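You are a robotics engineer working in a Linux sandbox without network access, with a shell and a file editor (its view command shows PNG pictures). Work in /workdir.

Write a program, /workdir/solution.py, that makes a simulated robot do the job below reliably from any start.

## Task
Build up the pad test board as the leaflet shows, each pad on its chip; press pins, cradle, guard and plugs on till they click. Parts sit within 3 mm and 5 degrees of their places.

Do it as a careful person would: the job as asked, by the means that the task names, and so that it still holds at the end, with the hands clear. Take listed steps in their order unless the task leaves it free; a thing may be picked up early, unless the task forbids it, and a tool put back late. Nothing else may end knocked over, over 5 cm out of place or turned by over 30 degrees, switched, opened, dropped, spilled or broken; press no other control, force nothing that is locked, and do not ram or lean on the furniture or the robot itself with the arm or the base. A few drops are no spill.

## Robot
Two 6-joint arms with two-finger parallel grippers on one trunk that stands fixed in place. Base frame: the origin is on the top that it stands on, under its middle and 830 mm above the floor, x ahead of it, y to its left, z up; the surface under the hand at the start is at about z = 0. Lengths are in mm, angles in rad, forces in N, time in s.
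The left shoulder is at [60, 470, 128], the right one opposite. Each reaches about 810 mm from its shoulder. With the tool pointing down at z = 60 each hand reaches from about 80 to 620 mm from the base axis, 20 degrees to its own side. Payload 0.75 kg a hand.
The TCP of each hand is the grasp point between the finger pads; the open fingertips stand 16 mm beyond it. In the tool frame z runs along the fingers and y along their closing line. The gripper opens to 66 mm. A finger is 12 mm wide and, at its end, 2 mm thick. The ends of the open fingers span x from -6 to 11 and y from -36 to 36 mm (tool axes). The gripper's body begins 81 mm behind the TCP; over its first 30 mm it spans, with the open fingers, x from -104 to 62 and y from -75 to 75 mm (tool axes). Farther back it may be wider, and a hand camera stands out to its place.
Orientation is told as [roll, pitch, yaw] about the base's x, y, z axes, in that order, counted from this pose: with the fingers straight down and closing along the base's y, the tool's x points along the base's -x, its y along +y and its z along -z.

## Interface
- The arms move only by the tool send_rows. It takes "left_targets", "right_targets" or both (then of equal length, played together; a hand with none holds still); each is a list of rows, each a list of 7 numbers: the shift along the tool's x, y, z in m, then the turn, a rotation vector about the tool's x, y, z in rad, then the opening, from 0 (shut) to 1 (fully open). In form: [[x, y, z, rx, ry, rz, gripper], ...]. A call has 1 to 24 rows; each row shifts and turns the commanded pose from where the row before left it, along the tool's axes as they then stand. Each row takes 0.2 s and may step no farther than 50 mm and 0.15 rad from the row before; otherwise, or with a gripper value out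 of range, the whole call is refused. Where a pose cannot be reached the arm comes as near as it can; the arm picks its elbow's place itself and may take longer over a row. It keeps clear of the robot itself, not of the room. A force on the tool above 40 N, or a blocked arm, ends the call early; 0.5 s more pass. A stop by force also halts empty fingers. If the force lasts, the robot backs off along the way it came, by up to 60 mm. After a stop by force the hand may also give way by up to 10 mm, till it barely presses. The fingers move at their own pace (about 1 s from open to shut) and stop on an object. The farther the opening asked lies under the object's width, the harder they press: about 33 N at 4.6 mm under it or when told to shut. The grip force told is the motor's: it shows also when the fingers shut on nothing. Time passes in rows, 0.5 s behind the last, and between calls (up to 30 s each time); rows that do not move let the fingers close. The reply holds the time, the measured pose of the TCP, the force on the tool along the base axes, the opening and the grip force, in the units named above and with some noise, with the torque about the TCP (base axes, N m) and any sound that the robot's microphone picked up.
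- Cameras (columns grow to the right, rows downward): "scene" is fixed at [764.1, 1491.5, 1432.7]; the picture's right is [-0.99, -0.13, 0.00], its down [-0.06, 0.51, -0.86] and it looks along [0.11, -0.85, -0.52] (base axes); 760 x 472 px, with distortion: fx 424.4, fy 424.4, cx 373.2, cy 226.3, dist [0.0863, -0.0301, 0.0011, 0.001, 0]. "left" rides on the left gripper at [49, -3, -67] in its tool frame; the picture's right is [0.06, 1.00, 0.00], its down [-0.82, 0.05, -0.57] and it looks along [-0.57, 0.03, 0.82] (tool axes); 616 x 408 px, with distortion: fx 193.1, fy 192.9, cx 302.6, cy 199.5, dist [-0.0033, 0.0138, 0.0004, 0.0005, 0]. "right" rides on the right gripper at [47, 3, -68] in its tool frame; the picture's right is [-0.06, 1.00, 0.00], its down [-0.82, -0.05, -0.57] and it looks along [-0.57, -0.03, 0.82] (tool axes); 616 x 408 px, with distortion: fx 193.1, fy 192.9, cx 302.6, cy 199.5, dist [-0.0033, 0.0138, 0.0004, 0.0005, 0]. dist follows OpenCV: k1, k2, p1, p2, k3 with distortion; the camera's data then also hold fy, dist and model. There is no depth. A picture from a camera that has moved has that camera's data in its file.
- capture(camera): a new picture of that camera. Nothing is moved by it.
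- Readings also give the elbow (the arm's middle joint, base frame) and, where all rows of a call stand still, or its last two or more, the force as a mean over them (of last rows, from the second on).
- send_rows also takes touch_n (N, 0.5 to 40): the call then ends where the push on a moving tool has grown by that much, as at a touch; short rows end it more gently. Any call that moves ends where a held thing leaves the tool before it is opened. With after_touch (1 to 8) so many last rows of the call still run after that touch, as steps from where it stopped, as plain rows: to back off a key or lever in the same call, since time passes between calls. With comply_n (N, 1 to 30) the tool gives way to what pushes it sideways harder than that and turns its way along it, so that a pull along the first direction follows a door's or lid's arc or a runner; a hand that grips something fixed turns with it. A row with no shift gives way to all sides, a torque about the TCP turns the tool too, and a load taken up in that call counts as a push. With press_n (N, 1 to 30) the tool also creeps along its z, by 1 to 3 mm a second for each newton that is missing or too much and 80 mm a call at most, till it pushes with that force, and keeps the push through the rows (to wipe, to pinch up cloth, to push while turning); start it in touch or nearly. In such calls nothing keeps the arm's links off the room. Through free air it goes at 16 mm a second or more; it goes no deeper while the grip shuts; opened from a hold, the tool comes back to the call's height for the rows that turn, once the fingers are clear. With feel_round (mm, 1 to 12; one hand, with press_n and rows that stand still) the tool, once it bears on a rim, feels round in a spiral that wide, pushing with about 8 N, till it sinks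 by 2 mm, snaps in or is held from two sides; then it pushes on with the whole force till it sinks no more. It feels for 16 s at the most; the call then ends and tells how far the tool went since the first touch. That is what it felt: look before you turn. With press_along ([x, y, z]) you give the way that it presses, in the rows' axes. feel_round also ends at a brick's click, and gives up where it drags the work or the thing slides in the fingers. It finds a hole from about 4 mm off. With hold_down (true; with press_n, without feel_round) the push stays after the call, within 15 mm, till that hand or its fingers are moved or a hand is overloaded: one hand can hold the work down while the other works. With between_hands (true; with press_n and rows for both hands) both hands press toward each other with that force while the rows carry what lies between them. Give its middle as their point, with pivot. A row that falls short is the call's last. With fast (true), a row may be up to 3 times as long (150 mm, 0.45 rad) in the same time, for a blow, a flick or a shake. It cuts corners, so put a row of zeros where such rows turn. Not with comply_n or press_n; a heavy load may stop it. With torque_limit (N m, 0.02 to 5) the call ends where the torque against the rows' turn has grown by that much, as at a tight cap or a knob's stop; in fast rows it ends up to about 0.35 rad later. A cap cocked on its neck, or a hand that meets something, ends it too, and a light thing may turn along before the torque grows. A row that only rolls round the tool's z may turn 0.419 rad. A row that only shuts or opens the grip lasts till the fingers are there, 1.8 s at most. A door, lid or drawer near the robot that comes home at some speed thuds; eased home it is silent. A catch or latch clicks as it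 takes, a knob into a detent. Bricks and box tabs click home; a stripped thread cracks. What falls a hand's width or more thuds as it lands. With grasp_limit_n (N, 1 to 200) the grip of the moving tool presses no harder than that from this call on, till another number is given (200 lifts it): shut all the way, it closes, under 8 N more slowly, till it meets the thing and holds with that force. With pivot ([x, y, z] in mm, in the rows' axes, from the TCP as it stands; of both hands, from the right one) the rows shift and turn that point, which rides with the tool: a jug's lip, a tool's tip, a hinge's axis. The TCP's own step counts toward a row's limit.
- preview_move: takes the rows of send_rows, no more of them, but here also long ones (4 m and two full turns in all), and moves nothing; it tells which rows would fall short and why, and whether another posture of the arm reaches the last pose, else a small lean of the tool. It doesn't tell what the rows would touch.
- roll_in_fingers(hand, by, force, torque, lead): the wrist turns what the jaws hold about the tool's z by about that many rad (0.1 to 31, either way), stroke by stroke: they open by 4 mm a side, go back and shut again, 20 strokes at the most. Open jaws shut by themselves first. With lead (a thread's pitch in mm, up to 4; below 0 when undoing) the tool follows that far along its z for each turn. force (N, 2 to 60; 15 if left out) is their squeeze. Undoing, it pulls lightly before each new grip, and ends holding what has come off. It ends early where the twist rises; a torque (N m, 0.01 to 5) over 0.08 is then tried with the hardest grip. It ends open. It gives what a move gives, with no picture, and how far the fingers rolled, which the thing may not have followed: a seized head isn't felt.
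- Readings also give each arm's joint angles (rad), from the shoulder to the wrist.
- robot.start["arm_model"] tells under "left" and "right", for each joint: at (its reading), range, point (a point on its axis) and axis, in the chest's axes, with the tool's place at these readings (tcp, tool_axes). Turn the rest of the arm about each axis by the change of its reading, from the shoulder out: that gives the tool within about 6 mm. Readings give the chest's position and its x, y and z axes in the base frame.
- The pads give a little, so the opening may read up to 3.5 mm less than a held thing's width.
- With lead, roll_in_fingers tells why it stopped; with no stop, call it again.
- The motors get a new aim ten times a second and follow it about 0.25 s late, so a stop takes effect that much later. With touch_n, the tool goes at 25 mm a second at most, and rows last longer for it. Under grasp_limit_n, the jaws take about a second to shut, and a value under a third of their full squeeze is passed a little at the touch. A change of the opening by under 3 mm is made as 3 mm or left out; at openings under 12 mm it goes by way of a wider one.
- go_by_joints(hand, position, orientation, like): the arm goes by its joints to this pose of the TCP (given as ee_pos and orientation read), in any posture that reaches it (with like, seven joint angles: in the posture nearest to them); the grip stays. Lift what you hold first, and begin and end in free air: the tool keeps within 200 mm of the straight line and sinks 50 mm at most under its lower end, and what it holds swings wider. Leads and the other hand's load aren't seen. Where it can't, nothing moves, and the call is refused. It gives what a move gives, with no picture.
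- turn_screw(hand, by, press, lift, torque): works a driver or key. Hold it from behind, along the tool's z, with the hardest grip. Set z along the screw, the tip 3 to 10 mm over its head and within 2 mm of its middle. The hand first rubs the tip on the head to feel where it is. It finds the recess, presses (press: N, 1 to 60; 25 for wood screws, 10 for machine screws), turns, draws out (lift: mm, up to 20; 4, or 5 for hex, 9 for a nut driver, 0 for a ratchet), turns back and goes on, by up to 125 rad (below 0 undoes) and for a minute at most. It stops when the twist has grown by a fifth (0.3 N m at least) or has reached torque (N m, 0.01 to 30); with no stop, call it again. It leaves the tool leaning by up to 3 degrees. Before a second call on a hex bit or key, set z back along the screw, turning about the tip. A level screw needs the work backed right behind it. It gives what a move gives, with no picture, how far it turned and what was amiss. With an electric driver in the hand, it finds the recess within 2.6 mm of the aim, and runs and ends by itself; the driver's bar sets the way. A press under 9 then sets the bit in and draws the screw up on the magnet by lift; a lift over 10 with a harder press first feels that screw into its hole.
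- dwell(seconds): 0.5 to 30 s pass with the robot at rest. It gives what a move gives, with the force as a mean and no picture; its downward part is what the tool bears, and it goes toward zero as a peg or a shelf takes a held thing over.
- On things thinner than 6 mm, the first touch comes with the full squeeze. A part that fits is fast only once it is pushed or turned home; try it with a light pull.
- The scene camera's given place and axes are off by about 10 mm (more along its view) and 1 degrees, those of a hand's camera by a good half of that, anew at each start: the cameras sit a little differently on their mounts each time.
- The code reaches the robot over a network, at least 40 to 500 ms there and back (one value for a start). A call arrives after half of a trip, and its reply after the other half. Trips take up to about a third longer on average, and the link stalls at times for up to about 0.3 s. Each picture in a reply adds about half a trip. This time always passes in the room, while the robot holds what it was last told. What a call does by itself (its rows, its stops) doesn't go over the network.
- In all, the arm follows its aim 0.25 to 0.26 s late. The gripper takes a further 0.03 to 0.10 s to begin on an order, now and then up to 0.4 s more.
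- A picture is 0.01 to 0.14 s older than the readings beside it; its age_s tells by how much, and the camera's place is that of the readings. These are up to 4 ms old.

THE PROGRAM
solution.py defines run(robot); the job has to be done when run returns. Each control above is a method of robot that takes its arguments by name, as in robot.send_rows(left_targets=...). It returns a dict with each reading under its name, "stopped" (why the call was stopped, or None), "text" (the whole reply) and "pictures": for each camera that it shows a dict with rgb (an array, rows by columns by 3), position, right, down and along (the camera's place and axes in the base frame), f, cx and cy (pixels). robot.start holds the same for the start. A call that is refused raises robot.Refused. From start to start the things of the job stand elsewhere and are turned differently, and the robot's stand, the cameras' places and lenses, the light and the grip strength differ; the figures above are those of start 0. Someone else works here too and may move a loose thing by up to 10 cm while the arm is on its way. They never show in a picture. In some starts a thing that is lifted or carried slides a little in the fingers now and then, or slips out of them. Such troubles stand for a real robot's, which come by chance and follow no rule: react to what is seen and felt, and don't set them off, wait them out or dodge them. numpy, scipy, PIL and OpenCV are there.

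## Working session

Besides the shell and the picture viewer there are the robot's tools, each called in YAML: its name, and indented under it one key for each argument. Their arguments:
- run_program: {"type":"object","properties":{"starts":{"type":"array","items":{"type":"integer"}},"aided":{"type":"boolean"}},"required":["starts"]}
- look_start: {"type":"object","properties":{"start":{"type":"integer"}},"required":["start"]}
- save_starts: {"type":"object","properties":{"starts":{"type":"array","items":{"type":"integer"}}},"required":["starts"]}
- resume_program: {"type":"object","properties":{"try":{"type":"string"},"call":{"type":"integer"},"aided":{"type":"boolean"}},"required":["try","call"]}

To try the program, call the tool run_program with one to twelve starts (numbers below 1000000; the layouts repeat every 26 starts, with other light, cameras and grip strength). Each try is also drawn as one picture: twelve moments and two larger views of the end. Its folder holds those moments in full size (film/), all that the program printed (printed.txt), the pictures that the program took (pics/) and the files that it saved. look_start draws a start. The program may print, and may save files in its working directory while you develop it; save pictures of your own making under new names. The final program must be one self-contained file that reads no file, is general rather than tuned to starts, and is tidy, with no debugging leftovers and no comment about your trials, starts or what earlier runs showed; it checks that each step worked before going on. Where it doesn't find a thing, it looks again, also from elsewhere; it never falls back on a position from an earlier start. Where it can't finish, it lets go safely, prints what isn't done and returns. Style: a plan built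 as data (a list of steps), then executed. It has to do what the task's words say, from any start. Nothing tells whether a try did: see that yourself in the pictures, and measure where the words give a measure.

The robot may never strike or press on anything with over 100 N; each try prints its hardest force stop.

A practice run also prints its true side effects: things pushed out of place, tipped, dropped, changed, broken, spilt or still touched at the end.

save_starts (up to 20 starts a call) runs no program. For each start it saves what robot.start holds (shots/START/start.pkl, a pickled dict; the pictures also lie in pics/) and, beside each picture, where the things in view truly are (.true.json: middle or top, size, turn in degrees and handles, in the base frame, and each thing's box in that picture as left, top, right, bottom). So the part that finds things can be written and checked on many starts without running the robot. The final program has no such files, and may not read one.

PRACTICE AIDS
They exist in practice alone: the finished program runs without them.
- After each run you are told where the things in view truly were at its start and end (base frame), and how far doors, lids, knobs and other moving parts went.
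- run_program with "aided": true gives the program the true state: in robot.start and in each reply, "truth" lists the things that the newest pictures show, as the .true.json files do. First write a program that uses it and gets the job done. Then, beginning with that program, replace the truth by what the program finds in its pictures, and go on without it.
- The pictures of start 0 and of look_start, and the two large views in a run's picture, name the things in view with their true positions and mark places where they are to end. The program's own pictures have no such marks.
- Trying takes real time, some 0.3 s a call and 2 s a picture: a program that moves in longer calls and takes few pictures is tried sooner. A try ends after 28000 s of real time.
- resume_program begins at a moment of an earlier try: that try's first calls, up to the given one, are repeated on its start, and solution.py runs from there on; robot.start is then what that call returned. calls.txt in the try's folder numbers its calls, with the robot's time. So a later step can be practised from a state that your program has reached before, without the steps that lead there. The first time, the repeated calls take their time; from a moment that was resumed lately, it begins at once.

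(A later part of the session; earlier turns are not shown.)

```bash
cd /workdir && cat src/d_shot.py src/e_parts.py
```

```text
# ---------------------------------------------------------------- pictures

Fit = namedtuple("Fit", "pose score count information")
FINGER_RIM = np.array([(-18.1, 4.6, -30), (-1.4, 0, 16.4), (8.4, 0, 16.4), (8.4, 2, 16.4),
                       (13.6, 13.7, -10), (21, 24, -27)])


def camera_pose(picture):
    u, _, v = np.linalg.svd(np.array([picture["right"], picture["down"], picture["along"]]).T)
    return pose(u @ v, picture["position"])


class Shot:
    """One picture of a hand camera, with the arm's joint readings and opening at that moment."""

    def __init__(self, picture, arm, q):
        self.rgb = np.ascontiguousarray(picture["rgb"])
        self.arm, self.q, self.opening = arm, q, arm.opening
        self.focal = np.array([picture["f"], picture.get("fy", picture["f"])])
        self.centre = np.array([picture["cx"], picture["cy"]])
        self.distortion = np.array(picture.get("dist", np.zeros(5)), float)
        self.smooth = cv2.GaussianBlur(self.rgb.astype(np.float32), (0, 0), 0.6)
        self.blockers = []
        self.refresh()

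    def refresh(self):
        """Place the camera and mask the fingers, by what is now known about the arm."""
        self.tool = self.arm.link.forward(self.q)
        self.camera = self.tool @ self.arm.lens
        covered = np.zeros(self.rgb.shape[:2], np.uint8)
        for side in (-1, 1):
            corners = (FINGER_RIM + (0, self.opening / 2, 0)) * (1, side, 1)
            rim = self.pixels(apply(inverse(self.arm.lens), corners))
            rim = np.vstack([rim[0] + 900 * unit(rim[0] - rim[1]), rim, rim[-1] + (900 * side, 0)])
            cv2.fillPoly(covered, [np.rint(np.vstack([rim, (900 * side, 2000)])).astype(np.int32)], 1)
        self.free = cv2.dilate(covered, np.ones((7, 7), np.uint8)) == 0

    def pixels(self, points):
        """Where points given in the camera's frame show."""
        k1, k2, p1, p2 = self.distortion[:4]
        depth = np.maximum(points[..., 2], 1e-3)
        x, y = np.clip(points[..., 0] / depth, -3, 3), np.clip(points[..., 1] / depth, -3, 3)
        r2 = x * x + y * y
        gain = 1 + k1 * r2 + k2 * r2 * r2
        bent = np.stack([x * gain + 2 * p1 * x * y + p2 * (r2 + 2 * x * x),
                         y * gain + p1 * (r2 + 2 * y * y) + 2 * p2 * x * y], -1)
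        return bent * self.focal + self.centre

    def project(self, points):
        return self.pixels(apply(inverse(self.camera), points))

    def rays(self, pixels):
        """The directions, in the camera's frame, in which pixels look."""
        pixels = np.asarray(pixels, float)
        rays = np.concatenate([(pixels - self.centre) / self.focal, pixels[..., :1] * 0 + 1], -1)
        for _ in range(12):
            rays[..., :2] += 0.8 * (pixels - self.pixels(rays)) / self.focal
        return rays

    def shows(self, pixels, margin=3):
        height, width = self.free.shape
        column, row = np.rint(pixels[..., 0]).astype(int), np.rint(pixels[..., 1]).astype(int)
        inside = (column >= margin) & (column < width - margin)
        inside &= (row >= margin) & (row < height - margin)
        return inside & self.free[np.clip(row, 0, height - 1), np.clip(column, 0, width - 1)]

    @staticmethod
    def sample(image, pixels):
        grid = pixels.astype(np.float32).reshape(-1, pixels.shape[-2], 2)
        values = cv2.remap(image, grid, None, cv2.INTER_LINEAR, borderMode=cv2.BORDER_REPLICATE)
        return values.reshape(pixels.shape[:-1] + image.shape[2:])

    def outline(self, shape, where):
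        """The edge points of a part at this pose that the picture can show, and their directions."""
        to_camera = inverse(self.camera) @ where
        points, tangents = shape.outline(inverse(to_camera)[:3, 3])
        seen = self.shows(self.pixels(apply(to_camera, points)))
        for other, place in self.blockers:
            back = inverse(place)
            seen &= ~other.hides(apply(back, self.camera[:3, 3]), apply(back @ where, points), -0.7)
        return points[seen], tangents[seen]

    def profiles(self, shape, where, steps):
        """For each edge point that shows: its height on the part, how it moves across its edge
        with a twist of the part, and the picture's contrast at each of the steps across."""
        points, tangents = self.outline(shape, where)
        if len(points) < 3:
            return np.zeros(0), np.zeros((0, 6)), np.zeros((0, len(steps)))
        to_camera = inverse(self.camera) @ where
        pixels = self.pixels(apply(to_camera, points))
        moves = np.stack([self.pixels(apply(to_camera, points + 0.01 * axis)) - pixels for axis in np.eye(3)], 1) / 0.01
        along = unit(np.einsum("ni,nij->nj", tangents, moves))
        normals = along[:, ::-1] * (-1, 1)
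        slope = np.einsum("nij,nj->ni", moves, normals)
        line = pixels[:, None] + normals[:, None] * (steps[0] - 1.75 + 0.5 * np.arange(len(steps) + 7))[:, None]
        colours = sum(self.sample(self.smooth, line + k * along[:, None]) for k in (-1, 0, 1)) / 3
        grey, change = colours.mean(2), colours[:, 5:-2] - colours[:, 2:-5]
        level, contrast = (grey[:, 3:-4] + grey[:, 4:-3]) / 2, norm(change, axis=2) / 2.6
        sides = np.abs(tangents[:, 2]) > 0.9
        if shape.tone == "light":
            contrast *= ~(sides & (points[:, 2] > shape.waist))[:, None] | (change.sum(2) < 0)
        if shape.tone == "dark rim":
            contrast[sides] = np.maximum((grey[:, :-7] + grey[:, 7:]) / 2 - level, 0)[sides]
        return points[:, 2], np.c_[slope, np.cross(points, slope)], contrast / (level + 25)


def gather(shots, shape, where, reach):
    """The edge profiles of a part in all the pictures, and the steps (pixels) at which they were taken."""
    steps = np.arange(-reach - 0.5, reach + 0.6, 0.5)
    return steps, *map(np.concatenate, zip(*(shot.profiles(shape or shot.only, where, steps) for shot in shots)))


def agreement(shape, heights, marks):
    """The mean of the marks (..., points), taken so that both halves of a waisted shape count."""
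    if not (shape and shape.waist):
        return marks.mean(-1)
    halves = np.array([heights < shape.waist, heights >= shape.waist]).T
    return np.sqrt(np.prod((marks @ halves + 0.5) / (halves.sum(0) + 1), -1))


def seek(shots, shape, guess, sigma, rng, reach):
    """The pose, among very many around the guess, at which the shape's edges lie on most contrast."""
    steps, heights, slope, contrast = gather(shots, shape, guess, reach)
    if len(slope) < 8:
        return guess
    marks = np.pad(contrast / (contrast + 0.06), ((0, 0), (1, 1)))
    twists, centre = np.zeros((1, 6)), shape.points.mean(0)
    for share in (0.8, 0.3, 0.12):
        jitter = rng.normal(size=(1200, 6)) * sigma * share
        jitter[:, :3] -= np.cross(jitter[:, 3:], centre)
        twists = np.vstack([twists, twists[rng.integers(len(twists), size=len(jitter))] + jitter])
        columns = np.clip(2 * (twists @ slope.T - steps[0]) + 1.5, 0, len(steps) + 1).astype(int)
        twists = twists[np.argsort(-agreement(shape, heights, marks[np.arange(len(slope)), columns]))[:25]]
    moved = from_twist(twists[0])
    moved[:3, 3] += centre + np.cross(twists[0, 3:], centre) - moved[:3, :3] @ centre
    return guess @ moved


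def fit_shape(shots, shape, guess, sigma, reaches=(6, 4, 2.5, 1.5), start=None):
    """The pose near guess (sigma: how near, as a twist) where the shape's edges meet the pictures'."""
    where, prior = guess if start is None else start, np.diag(1 / np.square(sigma))
    for reach in reaches:
        steps, heights, slope, contrast = gather(shots, shape, where, reach)
        if not len(slope):
            return Fit(where, 0.0, 0, np.zeros((6, 6)))
        before, middle, after = contrast[:, :-2], contrast[:, 1:-1], contrast[:, 2:]
        peaks = middle * (middle >= before) * (middle > after)
        nearness = np.exp(-0.7 * (steps[1:-1] / reach) ** 2)
        index = np.arange(len(peaks)), (np.minimum(peaks, 0.25) ** 0.7 * nearness).argmax(1)
        bend = np.maximum(2 * middle[index] - before[index] - after[index], 1e-9)
        offset = steps[1:-1][index[1]] + 0.25 * np.clip((after[index] - before[index]) / bend, -1, 1)
        clear = ramp(peaks[index], 0.015, 0.065)
        drift, step = to_twist(inverse(guess) @ where), np.zeros(6)
        for scale in (1.0, 0.6, 0.4, 0.3, 0.3):
            weight = clear / (1 + ((offset - slope @ step) / max(scale * reach, 0.6)) ** 2) ** 2
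            information = slope.T @ (slope * weight[:, None])
            step = np.linalg.solve(information + prior, slope.T @ (weight * offset) - prior @ drift)
        where = where @ from_twist(step)
    marks = clear * np.exp(-0.5 * ((offset - slope @ step) / 0.7) ** 2)
    return Fit(where, float(agreement(shape, heights, marks)), len(marks), information)


# ---------------------------------------------------------------- the parts

def finger_shape(opening):
    shape = Shape(1.2)
    for side in (-1, 1):
        near, far, root, back, shoulder = (np.array(
            [(8.35, -0.1, 16.35), (-1.37, -0.1, 16.38), (-18.1, 4.6, -30), (8.35, 2.04, 16.35),
             (13.6, 13.7, -10)]) + (0, opening / 2, 0)) * (1, side, 1)
        shape.line(near, far).line(far, root).line(back, shoulder)
    return shape


def board_shape(pitch):
    shape = Shape(pitch).box(0, 0, 198.5, 114.3, 0, 17.7, "top").frame(0, 0, 180, 100, 19.6)
    for x, top in ((-36, 25.6), (0, 27.6), (36, 23.6)):
        shape.box(x, 12, 26, 26, 19.6, top, "top")
    for side in (-1, 1):
        for y in (-6, 30):
            shape.rod(side * 66, y, 10.5, 19.6, 31.1, "top sides").ring(side * 66, y, 4.2, 31.1)
        shape.rod(side * 74, 12, 5.9, 19.6, 40, "sides")
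    for x in (-40, 0, 40):
        shape.rod(x, -39, 16, 19.6, 31.7).ring(x, -39, 4.4, 31.7)
    return shape


def pad_shape(pitch, thickness):
    return Shape(pitch).box(0, 0, 23.6, 23.6, 0.15, thickness - 0.15)


def sink_shape(pitch):
    shape = Shape(pitch).box(0, 0, 163.6, 55.6, 0, 6, "top foot")
    for y in range(-24, 25, 6):
        shape.box(0, y, 89.6, 2.1, 6, 30, "top corners" if abs(y) == 24 else "top")
    for side in (-1, 1):
        shape.ring(side * 74, 0, 6.8, 6).ring(side * 66, -18, 5.2, 6).ring(side * 66, 18, 5.2, 6)
    return shape


def cradle_shape(pitch):
    shape = Shape(pitch).frame(0, 0, 97, 57, 23).box(0, 0, 97, 57, 0, 15, "foot")
    for side in (-1, 1):
        shape.frame(side * 22, 0, 41.5, 41.5, 23).frame(side * 22, 0, 41.5, 41.5, 15)
        shape.ring(side * 22, 0, 34, 15)
        shape.box(0, side * 24.6, 97, 7.8, 0, 23, "").box(side * 45.6, 0, 5.8, 57, 0, 23, "")
        shape.line((48.5, side * 28.5, 0), (48.5, side * 28.5, 23))
        shape.line((-48.5, side * 28.5, 0), (-48.5, side * 28.5, 23))
    return shape.box(0, 0, 2.5, 57, 0, 23, "")


def guard_shape(pitch):
    shape = Shape(pitch).box(0, 0, 92.6, 48.3, 0.3, 15).frame(0, 0, 86.5, 42.5, 15)
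    for bar in range(-5, 6):
        for side in (-1.2, 1.2):
            shape.line((bar * 7.22 + side, -21, 15), (bar * 7.22 + side, 21, 15))
    return shape


def fan_shape(pitch):
    return Shape(pitch).box(0, 0, 39.5, 39.5, 0.3, 19.8).ring(0, 0, 36.4, 19.8).ring(0, 0, 14.6, 20)


def pin_shape(pitch):
    shape = Shape(pitch, "dark rim", waist=29).rod(0, 0, 12.3, 30.1, 41.8, "sides").rod(0, 0, 6.6, 17.5, 28.5, "sides")
    shape.ring(0, 0, 13.6, 30.1).ring(0, 0, 13.4, 41.8)
    return shape.rod(0, 0, 9, 14.9, 17, "").rod(0, 0, 3.1, 1.5, 14.5, "sides")


def plug_shape(pitch, tone):
    return Shape(pitch, tone, waist=10).rod(0, 0, 12.6, 10.2, 31.7).rod(0, 0, 3.8, 1.5, 10.2, "sides")


def tray_shape(pitch, length, rack, holes):
    shape = Shape(pitch).box(0, 0, length, 220, 0, 8, "top").box(0, 88, rack, 22, 8, 26.5, "top")
    for x in holes:
        shape.ring(x, 88, 4.5, 26.5)
    return shape


def leaflet_shape(pitch):
    shape = Shape(pitch).line((-210, -96, 2), (210, -96, 2)).line((-210, 57, 264), (210, 57, 264))
    for side in (-210, 210):
        shape.line((side, -96, 2), (side, 57, 264))
    for step in range(12):
        front = -96 + 12.75 * (step + 1)
        shape.box(0, (front + 62) / 2, 420, 62 - front, 0, 22 * (step + 1), "")
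    return shape


def sign_shape(pitch):
    shape = Shape(pitch).line((-100, 0, 110), (100, 0, 110))
    for side in (-45, 45):
        shape.line((-100, side, 1), (100, side, 1))
        shape.line((-100, side, 1), (-100, 0, 110)).line((100, side, 1), (100, 0, 110))
    for step in range(4):
        shape.box(0, 0, 200, 67.5 - 21 * step, 0, 27 * (step + 1), "")
    return shape
```

```bash
cd /workdir && cat src/e_qkinds.py src/f_arm.py src/g_calib.py
```

```text
FINGERTIP = np.array([3.5, 0, 16.4])
Hold = namedtuple("Hold", "pose cost final")


def solids(*boxes):
    """Boxes that a hand must stay out of, each as x, y, length, width, bottom, top."""
    return np.array([[(x - l / 2, y - w / 2, low), (x + l / 2, y + w / 2, high)] for x, y, l, w, low, high in boxes])


def box_holds(top, floors):
    """Ways to hold a block by its sides, the fingertips reaching down to one of the floors."""
    holds = []
    for rank, floor in enumerate(floors):
        for tilt in np.array([0, 8, -8, 16, -16, 24, -24, 32, -32, 40, -40, 48, -48]) * DEG:
            rotation, middle = DOWNWARD @ turn("y", tilt)[:3, :3], (floor + top) / 2
            tip = middle * UP + rotation[:, 2] * (middle - floor - 4.9 * abs(np.sin(tilt))) / np.cos(tilt)
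            holds.append(Hold(pose(rotation, tip - rotation @ FINGERTIP), 2 * tilt ** 2 + 0.5 * rank, True))
    return holds


def rod_holds(head):
    """Ways to hold a rod by its head, from along its axis to square to it and beyond.

    Only those that leave its tip on the camera's side are good for putting it in."""
    holds = []
    for tilt in (0, 15, 30, 40, 45, 50, 55, 60, 70, 83, 90, 97, 110, 120, 130):
        for signed in {tilt, -tilt}:
            rotation = DOWNWARD @ turn("y", signed * DEG)[:3, :3]
            tip = head * UP + rotation[:, 2] * (3.5 if tilt > 20 else 5)
            holds.append(Hold(pose(rotation, tip - rotation @ FINGERTIP), 0, signed <= 0))
    return holds


class Kind:
    """What all things of one sort share.

    levels are the heights of its plainest edges as it lies; paint is a word or a range of hues with their least
    saturation; turns tells how many turns about its upright leave it the same."""

    def __init__(self, name, draw, size, bulk=None, levels=(), paint=None, turns=1, width=0, holds=()):
        self.name, self.size, self.levels, self.paint = name, np.array(size), levels, paint
        self.width, self.holds, self.middle, self.round = width, holds, size[2] / 2 * UP, turns > 4
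        self.solids = solids(*(bulk or [(0, 0, size[0], size[1], 0, size[2])]))
        self.turns = np.array([turn("z", 2 * np.pi * k / turns) for k in range(turns)])
        girth = np.sqrt(max(size))
        self.shape, self.sketch = draw(girth / 5), draw(girth / 2.2)
        self.rests, self.rise, self.spots, self.foils = [np.eye(4)], 0, [[self.middle]], []
        self.head = (size[2] - 8) * UP if self.round else self.middle
        self.skin = np.vstack([lattice(*((a, b, int((b - a) / girth) + 2) for a, b in box.T)) for box in self.solids[:9]])


def pad_kind(name, thickness, paint):
    kind = Kind(name, lambda pitch: pad_shape(pitch, thickness), (24, 24, thickness),
                levels=[14], paint=paint, turns=4, width=24, holds=box_holds(thickness, [0.3]))
    kind.rests, kind.rise = [np.eye(4), shift(z=8)], 2
    return kind


def plug_kind(name, paint):
    kind = Kind(name, lambda pitch: plug_shape(pitch, "light" if paint == "white" else None), (13, 13, 32),
                [(0, 0, 12, 12, 10, 32), (0, 0, 3.8, 3.8, 0, 10)],
                levels=[6], paint=paint, turns=24, width=12.6, holds=rod_holds(23))
    kind.spots = [np.outer((15, 21, 27), UP)]
    if paint == "white":
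        kind.foils = [[apply(about, (9, 0, 9)) for about in kind.turns[::3]]]
    kind.rests = [shift(z=6.4) @ turn("y", 90 * DEG) @ shift(z=-21), shift(z=32) @ turn("y", np.pi)]
    return kind


BOARD = Kind("board", board_shape, (200, 116, 44), levels=[20], bulk=[
    (0, 0, 200, 116, 0, 19.6), (-36, 12, 26, 26, 0, 25.6), (0, 12, 26, 26, 0, 27.6), (36, 12, 26, 26, 0, 23.6),
    (-66, 12, 10, 46, 0, 31), (66, 12, 10, 46, 0, 31), (-74, 12, 6, 6, 0, 44), (74, 12, 6, 6, 0, 44),
    (-40, -39, 15, 15, 0, 31.7), (0, -39, 15, 15, 0, 31.7), (40, -39, 15, 15, 0, 31.7)])
SINK_TRAY = Kind("heat sink tray", lambda pitch: tray_shape(pitch, 230, 180, (-75, -25, 25, 75)), (230, 220, 26),
                 [(0, 88, 180, 22, 0, 26), *((x, -65, 20, 20, 0, 15) for x in (-65, 0, 65))],
                 levels=[6, 24])
FAN_TRAY = Kind("fan tray", lambda pitch: tray_shape(pitch, 260, 140, (-55, 0, 55)), (260, 220, 26),
                [(0, 88, 140, 22, 0, 26)], levels=[6, 24])
LEAFLET = Kind("leaflet", leaflet_shape, (420, 193, 265), levels=[6, 264], bulk=[(0, 0, 430, 203, 0, 10)] + [
    (0, 6.4 * step - 12, 430, 178 - 12.8 * step, 0, 22.2 * (step + 1)) for step in range(12)])
SIGN = Kind("sign", sign_shape, (200, 90, 110), [(0, 0, 220, 110, 0, 60), (0, 0, 220, 65, 0, 120)],
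            levels=[6, 110], paint=(20, 62, 0.4), turns=2)
POST = Kind("camera post", Shape, (100, 100, 800), [(0, 0, 100, 100, 0, 140), (0, 0, 80, 80, 0, 800)])

FOOT = Kind("robot's foot", Shape, (260, 260, 14), [(0, 0, 270, 130, 0, 20), (0, 0, 130, 270, 0, 20), (0, 0, 220, 220, 0, 20)])

BLUE_PAD = pad_kind("blue pad", 6, (178, 225, 0.2))
PINK_PAD = pad_kind("pink pad", 4, (-55, 15, 0.12))
YELLOW_PAD = pad_kind("yellow pad", 8, (36, 66, 0.25))
SINK = Kind("heat sink", sink_shape, (164, 56, 30), [(0, 0, 164, 56, 0, 6), (0, 0, 90, 50, 0, 30)],
            levels=[6, 28], turns=2, width=50, holds=box_holds(30, [9, 16]))
PIN = Kind("pin", pin_shape, (14, 14, 42), [(0, 0, 13, 13, 30, 42), (0, 0, 9, 9, 15, 30), (0, 0, 3.6, 3.6, 0, 15)],
           levels=[6], paint="black", turns=24, width=13, holds=rod_holds(36))
PIN.rests = [shift(z=5.6) @ turn("y", 83 * DEG) @ shift(z=-26), shift(z=42) @ turn("y", np.pi)]
PIN.spots, PIN.foils = [np.outer((5, 8, 11, 16), UP), np.outer((33, 36, 39), UP)], [np.outer(range(19, 28), UP)]
CRADLE = Kind("cradle", cradle_shape, (97, 57, 23),
              levels=[21], paint=(185, 230, 0.25), turns=2, width=57, holds=box_holds(23, [4, 11]))
CRADLE.spots = [lattice((-45, 45, 3), (-25, 25, 2), (23, 23, 1))]
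FAN = Kind("fan", fan_shape, (40, 40, 20), levels=[21], paint="black", turns=4, width=40, holds=box_holds(20, [10]))
FAN.spots, FAN.foils = ([lattice((-far, far, 2), (-far, far, 2), (20, 20, 1))] for far in (16, 3))
GUARD = Kind("guard", guard_shape, (92, 48, 15),
             levels=[14], turns=2, width=48, holds=box_holds(15, [3.5, 8.5]))
RED_PLUG = plug_kind("red plug", (-18, 10, 0.35))
WHITE_PLUG = plug_kind("white plug", "white")
ORANGE_PLUG = plug_kind("orange plug", (17, 62, 0.35))


# ---------------------------------------------------------------- arm control

OPEN = 66.0
PLAY = np.array([2.5, 15, 4, 2.5, 3, 3.5]) / 1000
SAG = np.array([0, -12, -9, 0, 0, 0]) / 1000
NOTICEABLE = np.array([0.5, 1.5, 0.7, 1.5, 1.5, 3]) / 1000


class Arm:
    """One arm: what it reads, what it was last told, and how both differ from the truth."""

    def __init__(self, robot, name):
        self.robot, self.name = robot, name
        self.told = Linkage(robot.start["arm_model"][name], robot.start["chest position"])
        self.link, self.width = copy.copy(self.told), OPEN
        self.mount = inverse(self.read(robot.start)) @ camera_pose(robot.start["pictures"][name])
        self.lens = self.mount
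        self.aim, self.slack = self.q + SAG, np.zeros(6)

    def read(self, reply):
        orientation = Rotation.from_euler("xyz", reply[self.name + "_orientation"]).as_matrix()
        tool = pose(orientation @ DOWNWARD, reply[self.name + "_ee_pos"])
        self.q = self.told.solve(tool)[0]
        self.opening = reply[self.name + "_opening"]
        self.force = np.array(reply[self.name + "_ft_force"])
        self.reply = reply
        return tool

    @property
    def tool(self):
        return self.link.forward(self.q)

    def send(self, aims, rest=0, **options):
        """Take the motors' aim through these joint angles, then rest; False if it was cut short."""
        steps = []
        for aim in aims:
            count = 1
            while True:
                poses = self.told.forward(np.linspace(self.aim, aim, count + 1))
                moves = np.array([to_twist(inverse(a) @ b) for a, b in zip(poses, poses[1:])])
                if norm(moves[:, :3], axis=1).max() < 48 and norm(moves[:, 3:], axis=1).max() < 0.145:
                    break
                count += 1
            steps.extend(moves)
            self.aim = aim
        rows = [[*(step[:3] / 1000).tolist(), *step[3:].tolist(), float(self.width / OPEN)]
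                for step in steps + [np.zeros(6)] * rest]
        for first in range(0, len(rows), 24):
            self.read(self.robot.send_rows(**{self.name + "_targets": rows[first:first + 24]}, **options))
            cut_short = self.reply["stopped"] or "out of reach" in self.reply["text"]
            if cut_short or "press_n" in options:
                self.aim, self.slack = self.q + SAG, np.zeros(6)
                return not cut_short
        return True

    def follow(self, path, rest=1, **options):
        """Go through joint angles, leading each joint by the play that its friction causes."""
        path = np.vstack([self.q, path])
        bias, slack, aims = self.aim - self.q - self.slack, self.slack, []
        for before, after in zip(path, path[1:]):
            slack = np.where(np.abs(after - before) > NOTICEABLE, np.sign(after - before) * PLAY, slack / 2)
            aims.append(after + bias + slack)
        done = self.send(aims, rest, **options)
        if done:
            short = np.where(np.abs(path[-1] - path[0]) > 0.05, -0.3 * slack, path[-1] - self.q)
            self.slack = np.clip(slack + short, -PLAY, PLAY)
            self.aim = self.q + SAG + np.clip(self.aim - self.q - SAG, -0.05, 0.05)
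        return done

    def line(self, target, pace=25.0, **options):
        """Move the tool straight to a pose, by pace mm a row."""
        return self.follow(self.link.solve(between(self.tool, target, pace))[0], **options)

    def settle(self, target, across=0.5, along=1.0, tries=8, point=(0, 0, 0)):
        """Creep until a point of the tool is where it belongs at the target pose."""
        for attempt in range(tries + 1):
            error = apply(target, point) - apply(self.tool, point)
            level = norm(to_twist(inverse(self.tool) @ target)[3:]) < 1.2 * DEG
            close = level and norm(error[:2]) < across and abs(error[2]) < along
            if close or attempt == tries:
                return close
            if level:
                levers = self.link.levers(self.q, apply(self.tool, point))[0][:3]
                step = np.r_[np.linalg.solve(levers.T, error), 0, 0, 0]
            else:
                step = self.link.solve(target)[0] - self.q
            if not self.follow([self.q + (0.8 if norm(error) < 3 else 1) * step]):
                return False

    def grip(self, width, **options):
        self.width = np.clip(width, 0, OPEN)
        return self.send([], 1, **options)

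    def look(self):
        self.read(self.robot.dwell(seconds=0.5))
        picture = self.robot.capture(camera=self.name)["pictures"][self.name]
        return Shot(picture, self, self.told.solve(camera_pose(picture) @ inverse(self.mount))[0])


# ---------------------------------------------------------------- calibration

def whitening(information, millimetres, degrees):
    """The matrix that scales a fit's error to unit noise, with an allowance for the model's flaws."""
    covariance = np.linalg.inv(information / 2 + 1e-9 * np.eye(6))
    return np.linalg.cholesky(np.linalg.inv(covariance + np.diag(spread(millimetres, degrees) ** 2))).T


def find_lens(arm, shots):
    """Place the camera on its hand from pictures of the fingers; True if they fit."""
    rng, arm.lens = np.random.default_rng(0), arm.mount
    views = []
    for shot in shots:
        view = copy.copy(shot)
        view.camera, view.free = np.eye(4), np.ones_like(shot.free)
        view.only = finger_shape(shot.opening)
        views.append(view)
    nominal, sigma = inverse(arm.mount), spread(8, 0.6)
    best = Fit(nominal, 0, 0, None)
    for attempt in range(300):
        start = nominal @ shift(*rng.normal(size=3) * min(attempt, 7))
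        fit = fit_shape(views, None, nominal, sigma, (10, 7, 4, 2.5, 1.5), start)
        best = max(best, fit, key=lambda f: f.score)
        if best.score > 0.85 and attempt > 5:
            break
    arm.lens = inverse(best.pose)
    arm.lens_fit = (arm.lens, whitening(best.information, 0.1, 0.05))
    return best.score > 0.6


def adjust(arms, sightings):
    """Set the arms' offsets, and the places of the things sighted, so that all sightings agree."""
    things = list(dict.fromkeys(thing for _, thing, _, _ in sightings))
    places = np.array([(*thing.pose[:2, 3], heading(thing.pose)) for thing in things])
    sigma = np.r_[[1.2] * 3, [3.5 * DEG] * 6, spread(8, 0.6), spread((4, 4, 2), (0.5, 0.5, 0.1))]
    sigma = np.r_[np.tile(sigma, len(arms)), np.tile((60, 60, 0.3), len(things))]
    groups = [[np.array(column) for column in zip(*(
        (shot.q, things.index(thing), seen, weight) for shot, thing, seen, weight in sightings if shot.arm is arm))]
        for arm in arms]

    def errors(x):
        result = [x / sigma]
        own, moves = np.split(x, [-3 * len(things)])
        for thing, (px, py, yaw) in zip(things, places + moves.reshape(-1, 3)):
            thing.pose = flat(px, py, 0, yaw)
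        poses = np.array([thing.pose for thing in things])
        for arm, group, values in zip(arms, groups, own.reshape(len(arms), -1)):
            arm.link.tip, arm.link.offsets = values[:3], values[3:9]
            arm.lens = arm.mount @ from_twist(values[9:15])
            arm.link.stand = arm.told.stand @ from_twist(values[15:])
            result.append(arm.lens_fit[1] @ to_twist(arm.lens @ inverse(arm.lens_fit[0])))
            if group:
                q, index, seen, weight = group
                miss = np.linalg.inv(arm.link.forward(q) @ arm.lens @ seen) @ poses[index]
                result.append(np.einsum("nij,nj->ni", weight, to_twist(miss)).ravel())
        return np.concatenate(result)

    start = [np.r_[arm.link.tip, arm.link.offsets, to_twist(inverse(arm.mount) @ arm.lens),
                   to_twist(inverse(arm.told.stand) @ arm.link.stand)] for arm in arms]
    errors(least_squares(errors, np.concatenate([*start, 0 * places.ravel()]), loss="soft_l1", f_scale=2,
                         x_scale=sigma, ftol=1e-5).x)


def best_fit(shots, kind, guesses, sigma, rng, tries, reach=8, enough=0.75):
    """The best fit from repeated searches around the guesses."""
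    fits = []
    for _ in range(tries):
        for guess in guesses:
            start = seek(shots, kind.sketch, guess, sigma, rng, reach)
            start = seek(shots, kind.sketch, start, sigma / 3, rng, reach // 2)
            fits.append(fit_shape(shots, kind.shape, guess, 2 * sigma, (2.5, 2, 1.5), start))
        best = max(fits, key=lambda fit: fit.score * fit.count ** 0.2)
        if best.score > enough:
            break
    return best


def sight(shot, thing, guesses, doubt, rng):
    """A sighting of a thing in one picture, for adjust; None if the thing doesn't show well."""
    fit = best_fit([shot], thing.kind, guesses, spread(doubt, doubt / 4), rng, int(doubt / 2), 4 + doubt, 0.65)
    if fit.score > 0.55 and fit.count > 0.3 * len(thing.kind.shape.points):
        return shot, thing, inverse(shot.camera) @ fit.pose, whitening(fit.information, 0.5, 0.25)


def green_patches(shot):
    """Poses of the board that would explain a green patch of its size in the picture."""
    green = np.uint8(colour_match((105, 175, 0.2), shot.smooth) * shot.free > 0.5)
    guesses = []
    for contour in cv2.findContours(cv2.morphologyEx(green, cv2.MORPH_CLOSE, np.ones((5, 5))),
                                    cv2.RETR_EXTERNAL, cv2.CHAIN_APPROX_SIMPLE)[0]:
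        rays, eye = shot.rays(contour[:, 0]) @ shot.camera[:3, :3].T, shot.camera[:3, 3]
        if cv2.contourArea(contour) < 300 or unit(rays)[:, 2].max() > -0.3:
            continue
        middle, sides, angle = cv2.minAreaRect(np.float32(eye[:2] + rays[:, :2] * (19.6 - eye[2]) / rays[:, 2:]))
        if 145 < max(sides) < 225 and 75 < min(sides) < 130:
            guesses += [flat(*middle, 0, (angle + 90 * (sides[1] > sides[0]) + half) * DEG) for half in (0, 180)]
    return guesses
```

```bash
cd /workdir && cat src/h_bench.py src/i_plan.py
```

```text
# ---------------------------------------------------------------- keeping clear

REACH = 598.0
LOWEST = np.array([-2.0, -1.6, 0.3, -2.4, 0.25, -2.98])
HIGHEST = np.array([2.0, 1.17, 2.75, 2.4, 2.15, 2.98])


def hand_points(opening):
    """Points on the skin of the gripper, in the tool's frame, and the room that each needs."""
    parts = [lattice((-30, 32, 4), (-75, 75, 9), (-110, -81, 2)),
             lattice((32, 62, 3), (-13, 13, 3), (-95, -66, 3)),
             lattice((-108, -40, 4), (-25, 25, 3), (-150, -100, 3))]
    levels = (-80, -52, -27, -10, 16.4)
    for z in (16.4, 13, 9, 4, -3, -10, -18, -27, -39, -52, -66):
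        back, front, thickness = (np.interp(z, levels, values) for values in (
            (-28, -28, -17, -11, -1.4), (32, 32, 21, 13.6, 8.4), (24, 24, 24, 13.7, 2)))
        layer = lattice((back, front, 3 if z > 0 else 5), (opening / 2, opening / 2 + thickness, 2), (z, z, 1))
        parts += [layer, layer * (1, -1, 1)]
    points = np.vstack(parts)
    return points, 0.05 * norm((points - FINGERTIP) * (1, 0, 1), axis=1)


def arm_balls(link, q):
    """Centres and radii of balls that enclose the arm, up to the gripper's motor."""
    elbow, wrist, tool, axes = link.chain(q)
    shoulder, tcp, across = link.stand[:3, 3], tool[..., :3, 3], axes[..., 1, :]
    centres = [shoulder + (elbow - shoulder) * share + side * across
               for share in np.linspace(0.4, 1, 9) for side in (-20, 20)]
    centres += [elbow + (wrist - elbow) * share for share in np.linspace(0.08, 1, 12)]
    centres += [wrist + (tcp - wrist) * share for share in (0.18, 0.36)]
    return np.stack(centres, -2), np.r_[[28] * 18, 42, 38, [32] * 8, 42, 45, 48, 45]


def within_reach(q, distance):
    return (distance < REACH) & (q > LOWEST).all(-1) & (q < HIGHEST).all(-1)


def at_height(link, q, height):
    """The same postures with the tool at another height, drawn in where the reach ends."""
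    tool = link.forward(q)
    tool[..., 2, 3] = height
    wrist = tool[..., :3, 3] - tool[..., :3, :3] @ (link.hand + link.tip) - link.stand[:3, 3]
    allowed = np.sqrt(np.maximum(REACH ** 2 - wrist[..., 2] ** 2, 1e4))
    tool[..., :2, 3] -= wrist[..., :2] * np.maximum(1 - allowed / norm(wrist[..., :2], axis=-1), 0)[..., None]
    return np.clip(q + wrap(link.solve(tool)[0] - q), np.minimum(q, LOWEST), np.maximum(q, HIGHEST))


class Thing:
    def __init__(self, kind, where):
        self.kind, self.pose = kind, where

    @property
    def centre(self):
        return apply(self.pose, self.kind.middle)


def gaps(solids, where, points, margins):
    """For each set of points (n, k, 3): its least distance from the boxes, up to 60 mm."""
    low, high = solids[:, 0].min(0), solids[:, 1].max(0)
    squares = np.square(points - apply(where, (low + high) / 2)).sum(-1)
    rows, columns = np.nonzero(squares < np.square(norm(high - low) / 2 + margins + 60))
    local = apply(inverse(where), points[rows, columns])[:, None]
    outside = np.maximum(solids[:, 0] - local, local - solids[:, 1])
    distance = norm(np.maximum(outside, 0), axis=2) + np.minimum(outside.max(2), 0)
    least = np.full(len(points), 60.0)
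    np.minimum.at(least, rows, distance.min(1) - margins[columns])
    return least


class Bench:
    """All that is known to stand on the bench, and ways for an arm to pass it."""

    def __init__(self, arms):
        self.arms, self.things = arms, []

    def of(self, *kinds):
        return [thing for thing in self.things if thing.kind in kinds]

    def level(self, points, margin=0):
        """The height of the ground, bare top or tray, under each point."""
        height = np.zeros(points.shape[:-1])
        for tray in self.of(SINK_TRAY, FAN_TRAY):
            height[(np.abs(apply(inverse(tray.pose), points)) < tray.kind.size / 2 + margin)[..., :2].all(-1)] = 8
        return height

    def room(self, arm, q, opening, but=(), load=None):
        """For each posture (rows) the gap to the ground, the other arm and each thing (columns)."""
        q = np.atleast_2d(q)
        skin, margins = hand_points(opening)
        if load is not None:
            skin, margins = np.vstack([skin, load]), np.r_[margins, np.zeros(len(load))]
        tool = arm.link.forward(q)
        balls, radii = arm_balls(arm.link, q)
        points = np.concatenate([skin @ np.swapaxes(tool[:, :3, :3], 1, 2) + tool[:, None, :3, 3], balls], 1)
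        margins = np.r_[margins, radii]
        other, = (each for each in self.arms if each is not arm)
        balls, radii = arm_balls(other.link, other.q)
        balls = np.vstack([balls[::3], other.link.stand[:3, 3] - 50 * UP, apply(other.tool, (0, 0, -70))])
        radii = np.r_[radii[::3] + 35, 110, 110][:, None]
        obstacles = [(np.stack([balls - radii, balls + radii], 1), np.eye(4))]
        obstacles += [(thing.kind.solids, thing.pose) for thing in self.things if thing not in but]
        return np.transpose([(points[..., 2] - self.level(points, 2) - margins).min(1)]
                            + [gaps(*obstacle, points, margins) for obstacle in obstacles])

    def route(self, arm, goal, but=(), load=None):
        """Joint angles to goal that keep a gap above all that lies on the way; None if there are none."""
        link, opening = arm.link, max(arm.opening, arm.width)
        tucked = [np.r_[end[0], -0.3, 1.9, 0, 1.5, end[5]] for end in (arm.q, goal)]
        tall = [False, True] + [thing.kind.size[2] > 100 for thing in self.things if thing not in but]
        best = None
        for corners in ([arm.q, goal], [arm.q, *tucked, goal]):
            legs = []
            for start, end in zip(corners, corners[1:]):
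                length = np.abs((end - start) * (550, 550, 450, 250, 250, 170)).max()
                legs.append(np.linspace(start, end, int(length / 20) + 2))
            flat_way = np.vstack(legs)
            ends = link.forward(flat_way[[0, -1]])[:, 2, 3]
            gap = np.where(tall, 6, np.clip(4 * len(flat_way), 8, 45 if load is None else 20))
            height, tight = np.full(len(flat_way), ends.min()), np.arange(len(flat_way))
            while len(tight) and height.max() < 430:
                postures = at_height(link, flat_way[tight], height[tight])
                lack = (gap - self.room(arm, postures, opening, but, load)).max(1)
                tight = tight[lack > 0]
                height[tight] += lack[lack > 0] + 4
            if len(tight):
                continue
            height[[0, -1]] = np.maximum(height[[0, -1]], ends)
            index = np.arange(len(height))
            height = (height - 20 * np.maximum(np.abs(index[:, None] - index) - 1, 0)).max(1)
            rise = np.linspace(ends[0], height[0], int((height[0] - ends[0]) / 20) + 2)[1:-1]
            fall = np.linspace(height[-1], ends[1], int((height[-1] - ends[1]) / 15) + 2)[1:-1]
            way = at_height(link, flat_way[np.r_[0 * rise, index, 0 * fall - 1].astype(int)], np.r_[rise, height, fall])
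            room = self.room(arm, way, opening, but, load)
            if (room > np.minimum(room[[0, -1]].min(0), gap / 2) - 2).all():
                if best is None or height.max() < best[0] - 80:
                    best = height.max(), np.vstack([way, goal])
                if height.max() < ends.max() + 120:
                    break

    def views(self, arm, point, distance, rng, lean=45, but=()):
        """Free postures that show the point from about that distance, and how steeply each looks."""
        angles = rng.uniform((-180, -lean, -lean / 2), (180, lean / 2, lean / 2), (300, 3))
        tools = np.tile(np.eye(4), (len(angles), 1, 1))
        tools[:, :3, :3] = Rotation.from_euler("ZYX", angles, degrees=True).as_matrix() @ DOWNWARD
        sights = distance * tools[:, :3, :3] @ unit(np.array([-0.12, 0, 1]))
        tools[:, :3, 3] = point - sights - tools[:, :3, :3] @ arm.lens[:3, 3]
        q, reach = arm.link.solve(tools)
        good = np.flatnonzero(within_reach(q, reach + 10))
        if len(good):
            good = good[self.room(arm, q[good], OPEN).min(1) > 15]
        lines = point - sights[:, None] * np.linspace(0.2, 1, 25)[:, None]
        for thing in self.things:
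            if len(good) and thing not in but:
                good = good[gaps(thing.kind.solids, thing.pose, lines[good], np.zeros(25)) > 10]
        return q[good], -sights[good, 2] / distance


# ---------------------------------------------------------------- plan views

class PlanView:
    """Many pictures laid over each other, as if seen from straight above."""

    def __init__(self, shots, low, high, step, bench):
        self.shots, self.low, self.step, self.layers = shots, np.array(low, float), step, {}
        self.screens = [thing for thing in bench.things if thing.kind in (LEAFLET, SIGN)]
        x, y = (np.arange(self.low[k] + 3.5 * step, high[k] + 4 * step, 8 * step) for k in (0, 1))
        self.ground = np.stack([*np.meshgrid(x, y), np.zeros((len(y), len(x)))], -1)
        self.ground[..., 2] = ndimage.uniform_filter(bench.level(self.ground), 2)

    def layer(self, height):
        """The colours and the edges (doubled direction times clearness) of what lies that high over the ground."""
        if height not in self.layers:
            total = np.zeros((*np.multiply(self.ground.shape[:2], 8), 6), np.float32)
            for shot in self.shots:
                self._add(total, shot, self.ground + height * UP)
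            total[..., :5] /= total[..., 5:] + 1e-4
            self.layers[height] = total[..., :3], total[..., 3:5]
        return self.layers[height]

    def _add(self, total, shot, knots):
        pixels, sight = shot.project(knots), shot.camera[:3, 3] - knots
        distance = norm(sight, axis=-1)
        seen = shot.shows(pixels) & (sight[..., 2] > 0.45 * distance)
        for thing in self.screens:
            back = inverse(thing.pose)
            seen[seen] &= ~thing.kind.shape.hides(apply(back, shot.camera[:3, 3]), apply(back, knots[seen]), -12)
        if not seen.any():
            return
        rows, columns = (slice(k.min(), k.max() + 1) for k in np.nonzero(seen))
        weight = (seen * (sight[..., 2] / distance) ** 4 * (300 / distance) ** 2)[rows, columns]
        grid = cv2.resize(pixels[rows, columns].astype(np.float32), None, fx=8, fy=8)
        weight = np.maximum(2 * cv2.resize(np.float32(weight > 0), None, fx=8, fy=8) - 1, 0) * cv2.resize(
            np.float32(weight), None, fx=8, fy=8)
        weight *= cv2.remap(np.uint8(shot.free), grid, None, cv2.INTER_NEAREST)
        colour = cv2.remap(shot.smooth, grid, None, cv2.INTER_LINEAR, borderMode=cv2.BORDER_REPLICATE)
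        dx, dy = (cv2.Sobel(colour, -1, k, 1 - k, scale=1 / 8) for k in (1, 0))
        mean = np.full((1, 3), 1 / 3)
        xx, yy, xy = (cv2.transform(product, mean) for product in (dx * dx, dy * dy, dx * dy))
        clear = weight / (xx + yy + np.square(0.04 * (cv2.transform(colour, mean) + 25)))
        total[8 * rows.start:8 * rows.stop, 8 * columns.start:8 * columns.stop] += np.dstack(
            [colour * weight[..., None], (xx - yy) * clear, 2 * xy * clear, weight])

    def footprint(self, solids, where, image, low):
        """Paint the boxes of a thing at this pose into a plan image whose corner lies at low."""
        for box in solids:
            corners = apply(where, lattice(*((a, b, 2) for a, b in box.T)))[:, :2]
            cells = cv2.convexHull(np.rint((corners - low) / self.step * 16).astype(np.int32))
            cv2.fillConvexPoly(image, cells, 1, shift=4)
        return image

    def search(self, kind, rest, taken):
        """Scores and poses at which a thing that lies as rest tells would explain the edges and colours."""
        points, tangents = kind.shape.outline(apply(inverse(rest), 5000 * UP))
        points, tangents = apply(rest, points), tangents @ rest[:3, :3].T
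        points, tangents = (each[np.abs(tangents[:, 2]) < 0.6] for each in (points, tangents))
        upright_rod = kind.round and abs(rest[2, 2]) > 0.9
        heights = np.array([28] if upright_rod else kind.levels)
        levels = heights[np.abs(points[:, 2:] - heights).argmin(1)]
        radius = int((norm(points[:, :2], axis=1).max() + 14) / self.step)
        sweep = 0 if upright_rod else 2 * np.pi / (1 if kind.round else len(kind.turns))
        colour = self.layer(heights[0])[0]
        covered, blank = np.zeros(colour.shape[:2], np.float32), np.zeros((2 * radius + 1,) * 2, np.float32)
        for thing in taken:
            self.footprint(thing.kind.solids[thing.kind.solids[:, 1, 2] > 14.5 + kind.rise], thing.pose, covered, self.low)
        if kind.paint:
            black = kind.paint == "black"
            match = cv2.dilate(colour_match(kind.paint, colour), self.disc(3.5 * black))
            near, far = self.disc(8 if black else 3), self.disc(12 if black else 8)
        down, across = np.indices(blank.shape) - radius
        found = []
        for yaw in np.linspace(0, sweep, int(sweep * radius / 3) + 1, endpoint=False):
            cells = np.rint(apply(turn("z", yaw), points)[:, 1::-1] / self.step).astype(int) + radius
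            doubled = 2 * (np.arctan2(tangents[:, 1], tangents[:, 0]) + yaw) + np.pi
            score = 0
            for level in heights:
                for channel, wave in enumerate((np.cos, np.sin)):
                    kernel = blank.copy()
                    np.add.at(kernel, tuple(cells[levels == level].T), wave(doubled[levels == level]) / len(points))
                    score = score + correlate(self.layer(level)[1][..., channel], kernel)
            if kind.paint:
                inside = self.footprint(kind.solids, turn("z", yaw) @ rest, blank.copy(), -radius * self.step)
                around = cv2.dilate(inside, far) - cv2.dilate(inside, near)
                left = down * np.cos(yaw) > across * np.sin(yaw)
                own, *sides = (correlate(match, area / area.sum()) for area in (inside, around * left, around * ~left))
                score *= np.sqrt(np.clip(own - np.maximum(*sides) + 0.15, 0, 1))
            peaks = np.argwhere((score == cv2.dilate(score, np.ones((5, 5)))) & (score > 0.05) & (covered == 0))
            for row, column in peaks[np.argsort(-score[tuple(peaks.T)])[:12]]:
                x, y = self.low + self.step * np.array([column, row])
                found.append((score[row, column], flat(x, y, self.ground[row // 8, column // 8, 2], yaw) @ rest))
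        return found

    def disc(self, radius):
        return cv2.getStructuringElement(cv2.MORPH_ELLIPSE, (int(2 * radius / self.step) | 1,) * 2)

    def suggest(self, kind, taken, count, apart, lever=0):
        """The best scores and poses for a kind that differ by more than apart mm, at lever mm from the middle."""
        found = [each for rest in kind.rests for each in self.search(kind, rest, taken)]
        return distinct(found, kind.middle + lever * np.vstack([np.eye(3), -np.eye(3)]), apart, count)


def distinct(found, points, apart, count):
    """The best of the scored poses that carry the points to different places."""
    kept, places = [], np.zeros((0, len(points), 3))
    for score, where in sorted(found, key=lambda pair: -pair[0]):
        place = apply(where, points)
        if len(kept) < count and (norm(places - place, axis=2).max(1) > apart).all():
            kept, places = kept + [(score, where)], np.vstack([places, [place]])
    return kept


def correlate(image, kernel):
    return cv2.filter2D(image, -1, kernel, borderType=cv2.BORDER_CONSTANT)


def colour_match(paint, colour):
    """How well colours (rows, columns, rgb) suit a paint; a step of 1 is a clear difference."""
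    hue, saturation, value = np.moveaxis(cv2.cvtColor(np.float32(colour), cv2.COLOR_RGB2HSV), -1, 0)
    if paint == "black":
        return -2 * np.log(value + 8)
    if paint == "white":
        return 3 * np.log(value + 8) - 6 * np.maximum(saturation - 0.15, 0)
    first, last, least = paint
    astray = np.abs(wrap((hue - (first + last) / 2) * DEG)) / DEG - (last - first) / 2
    washed_out = (least < 0.15) * 0.4 * ramp(np.min(colour, -1), 235, 250)
    return np.float32(np.maximum(ramp(astray, 8, 0) * ramp(saturation, least / 2, least), washed_out))
```

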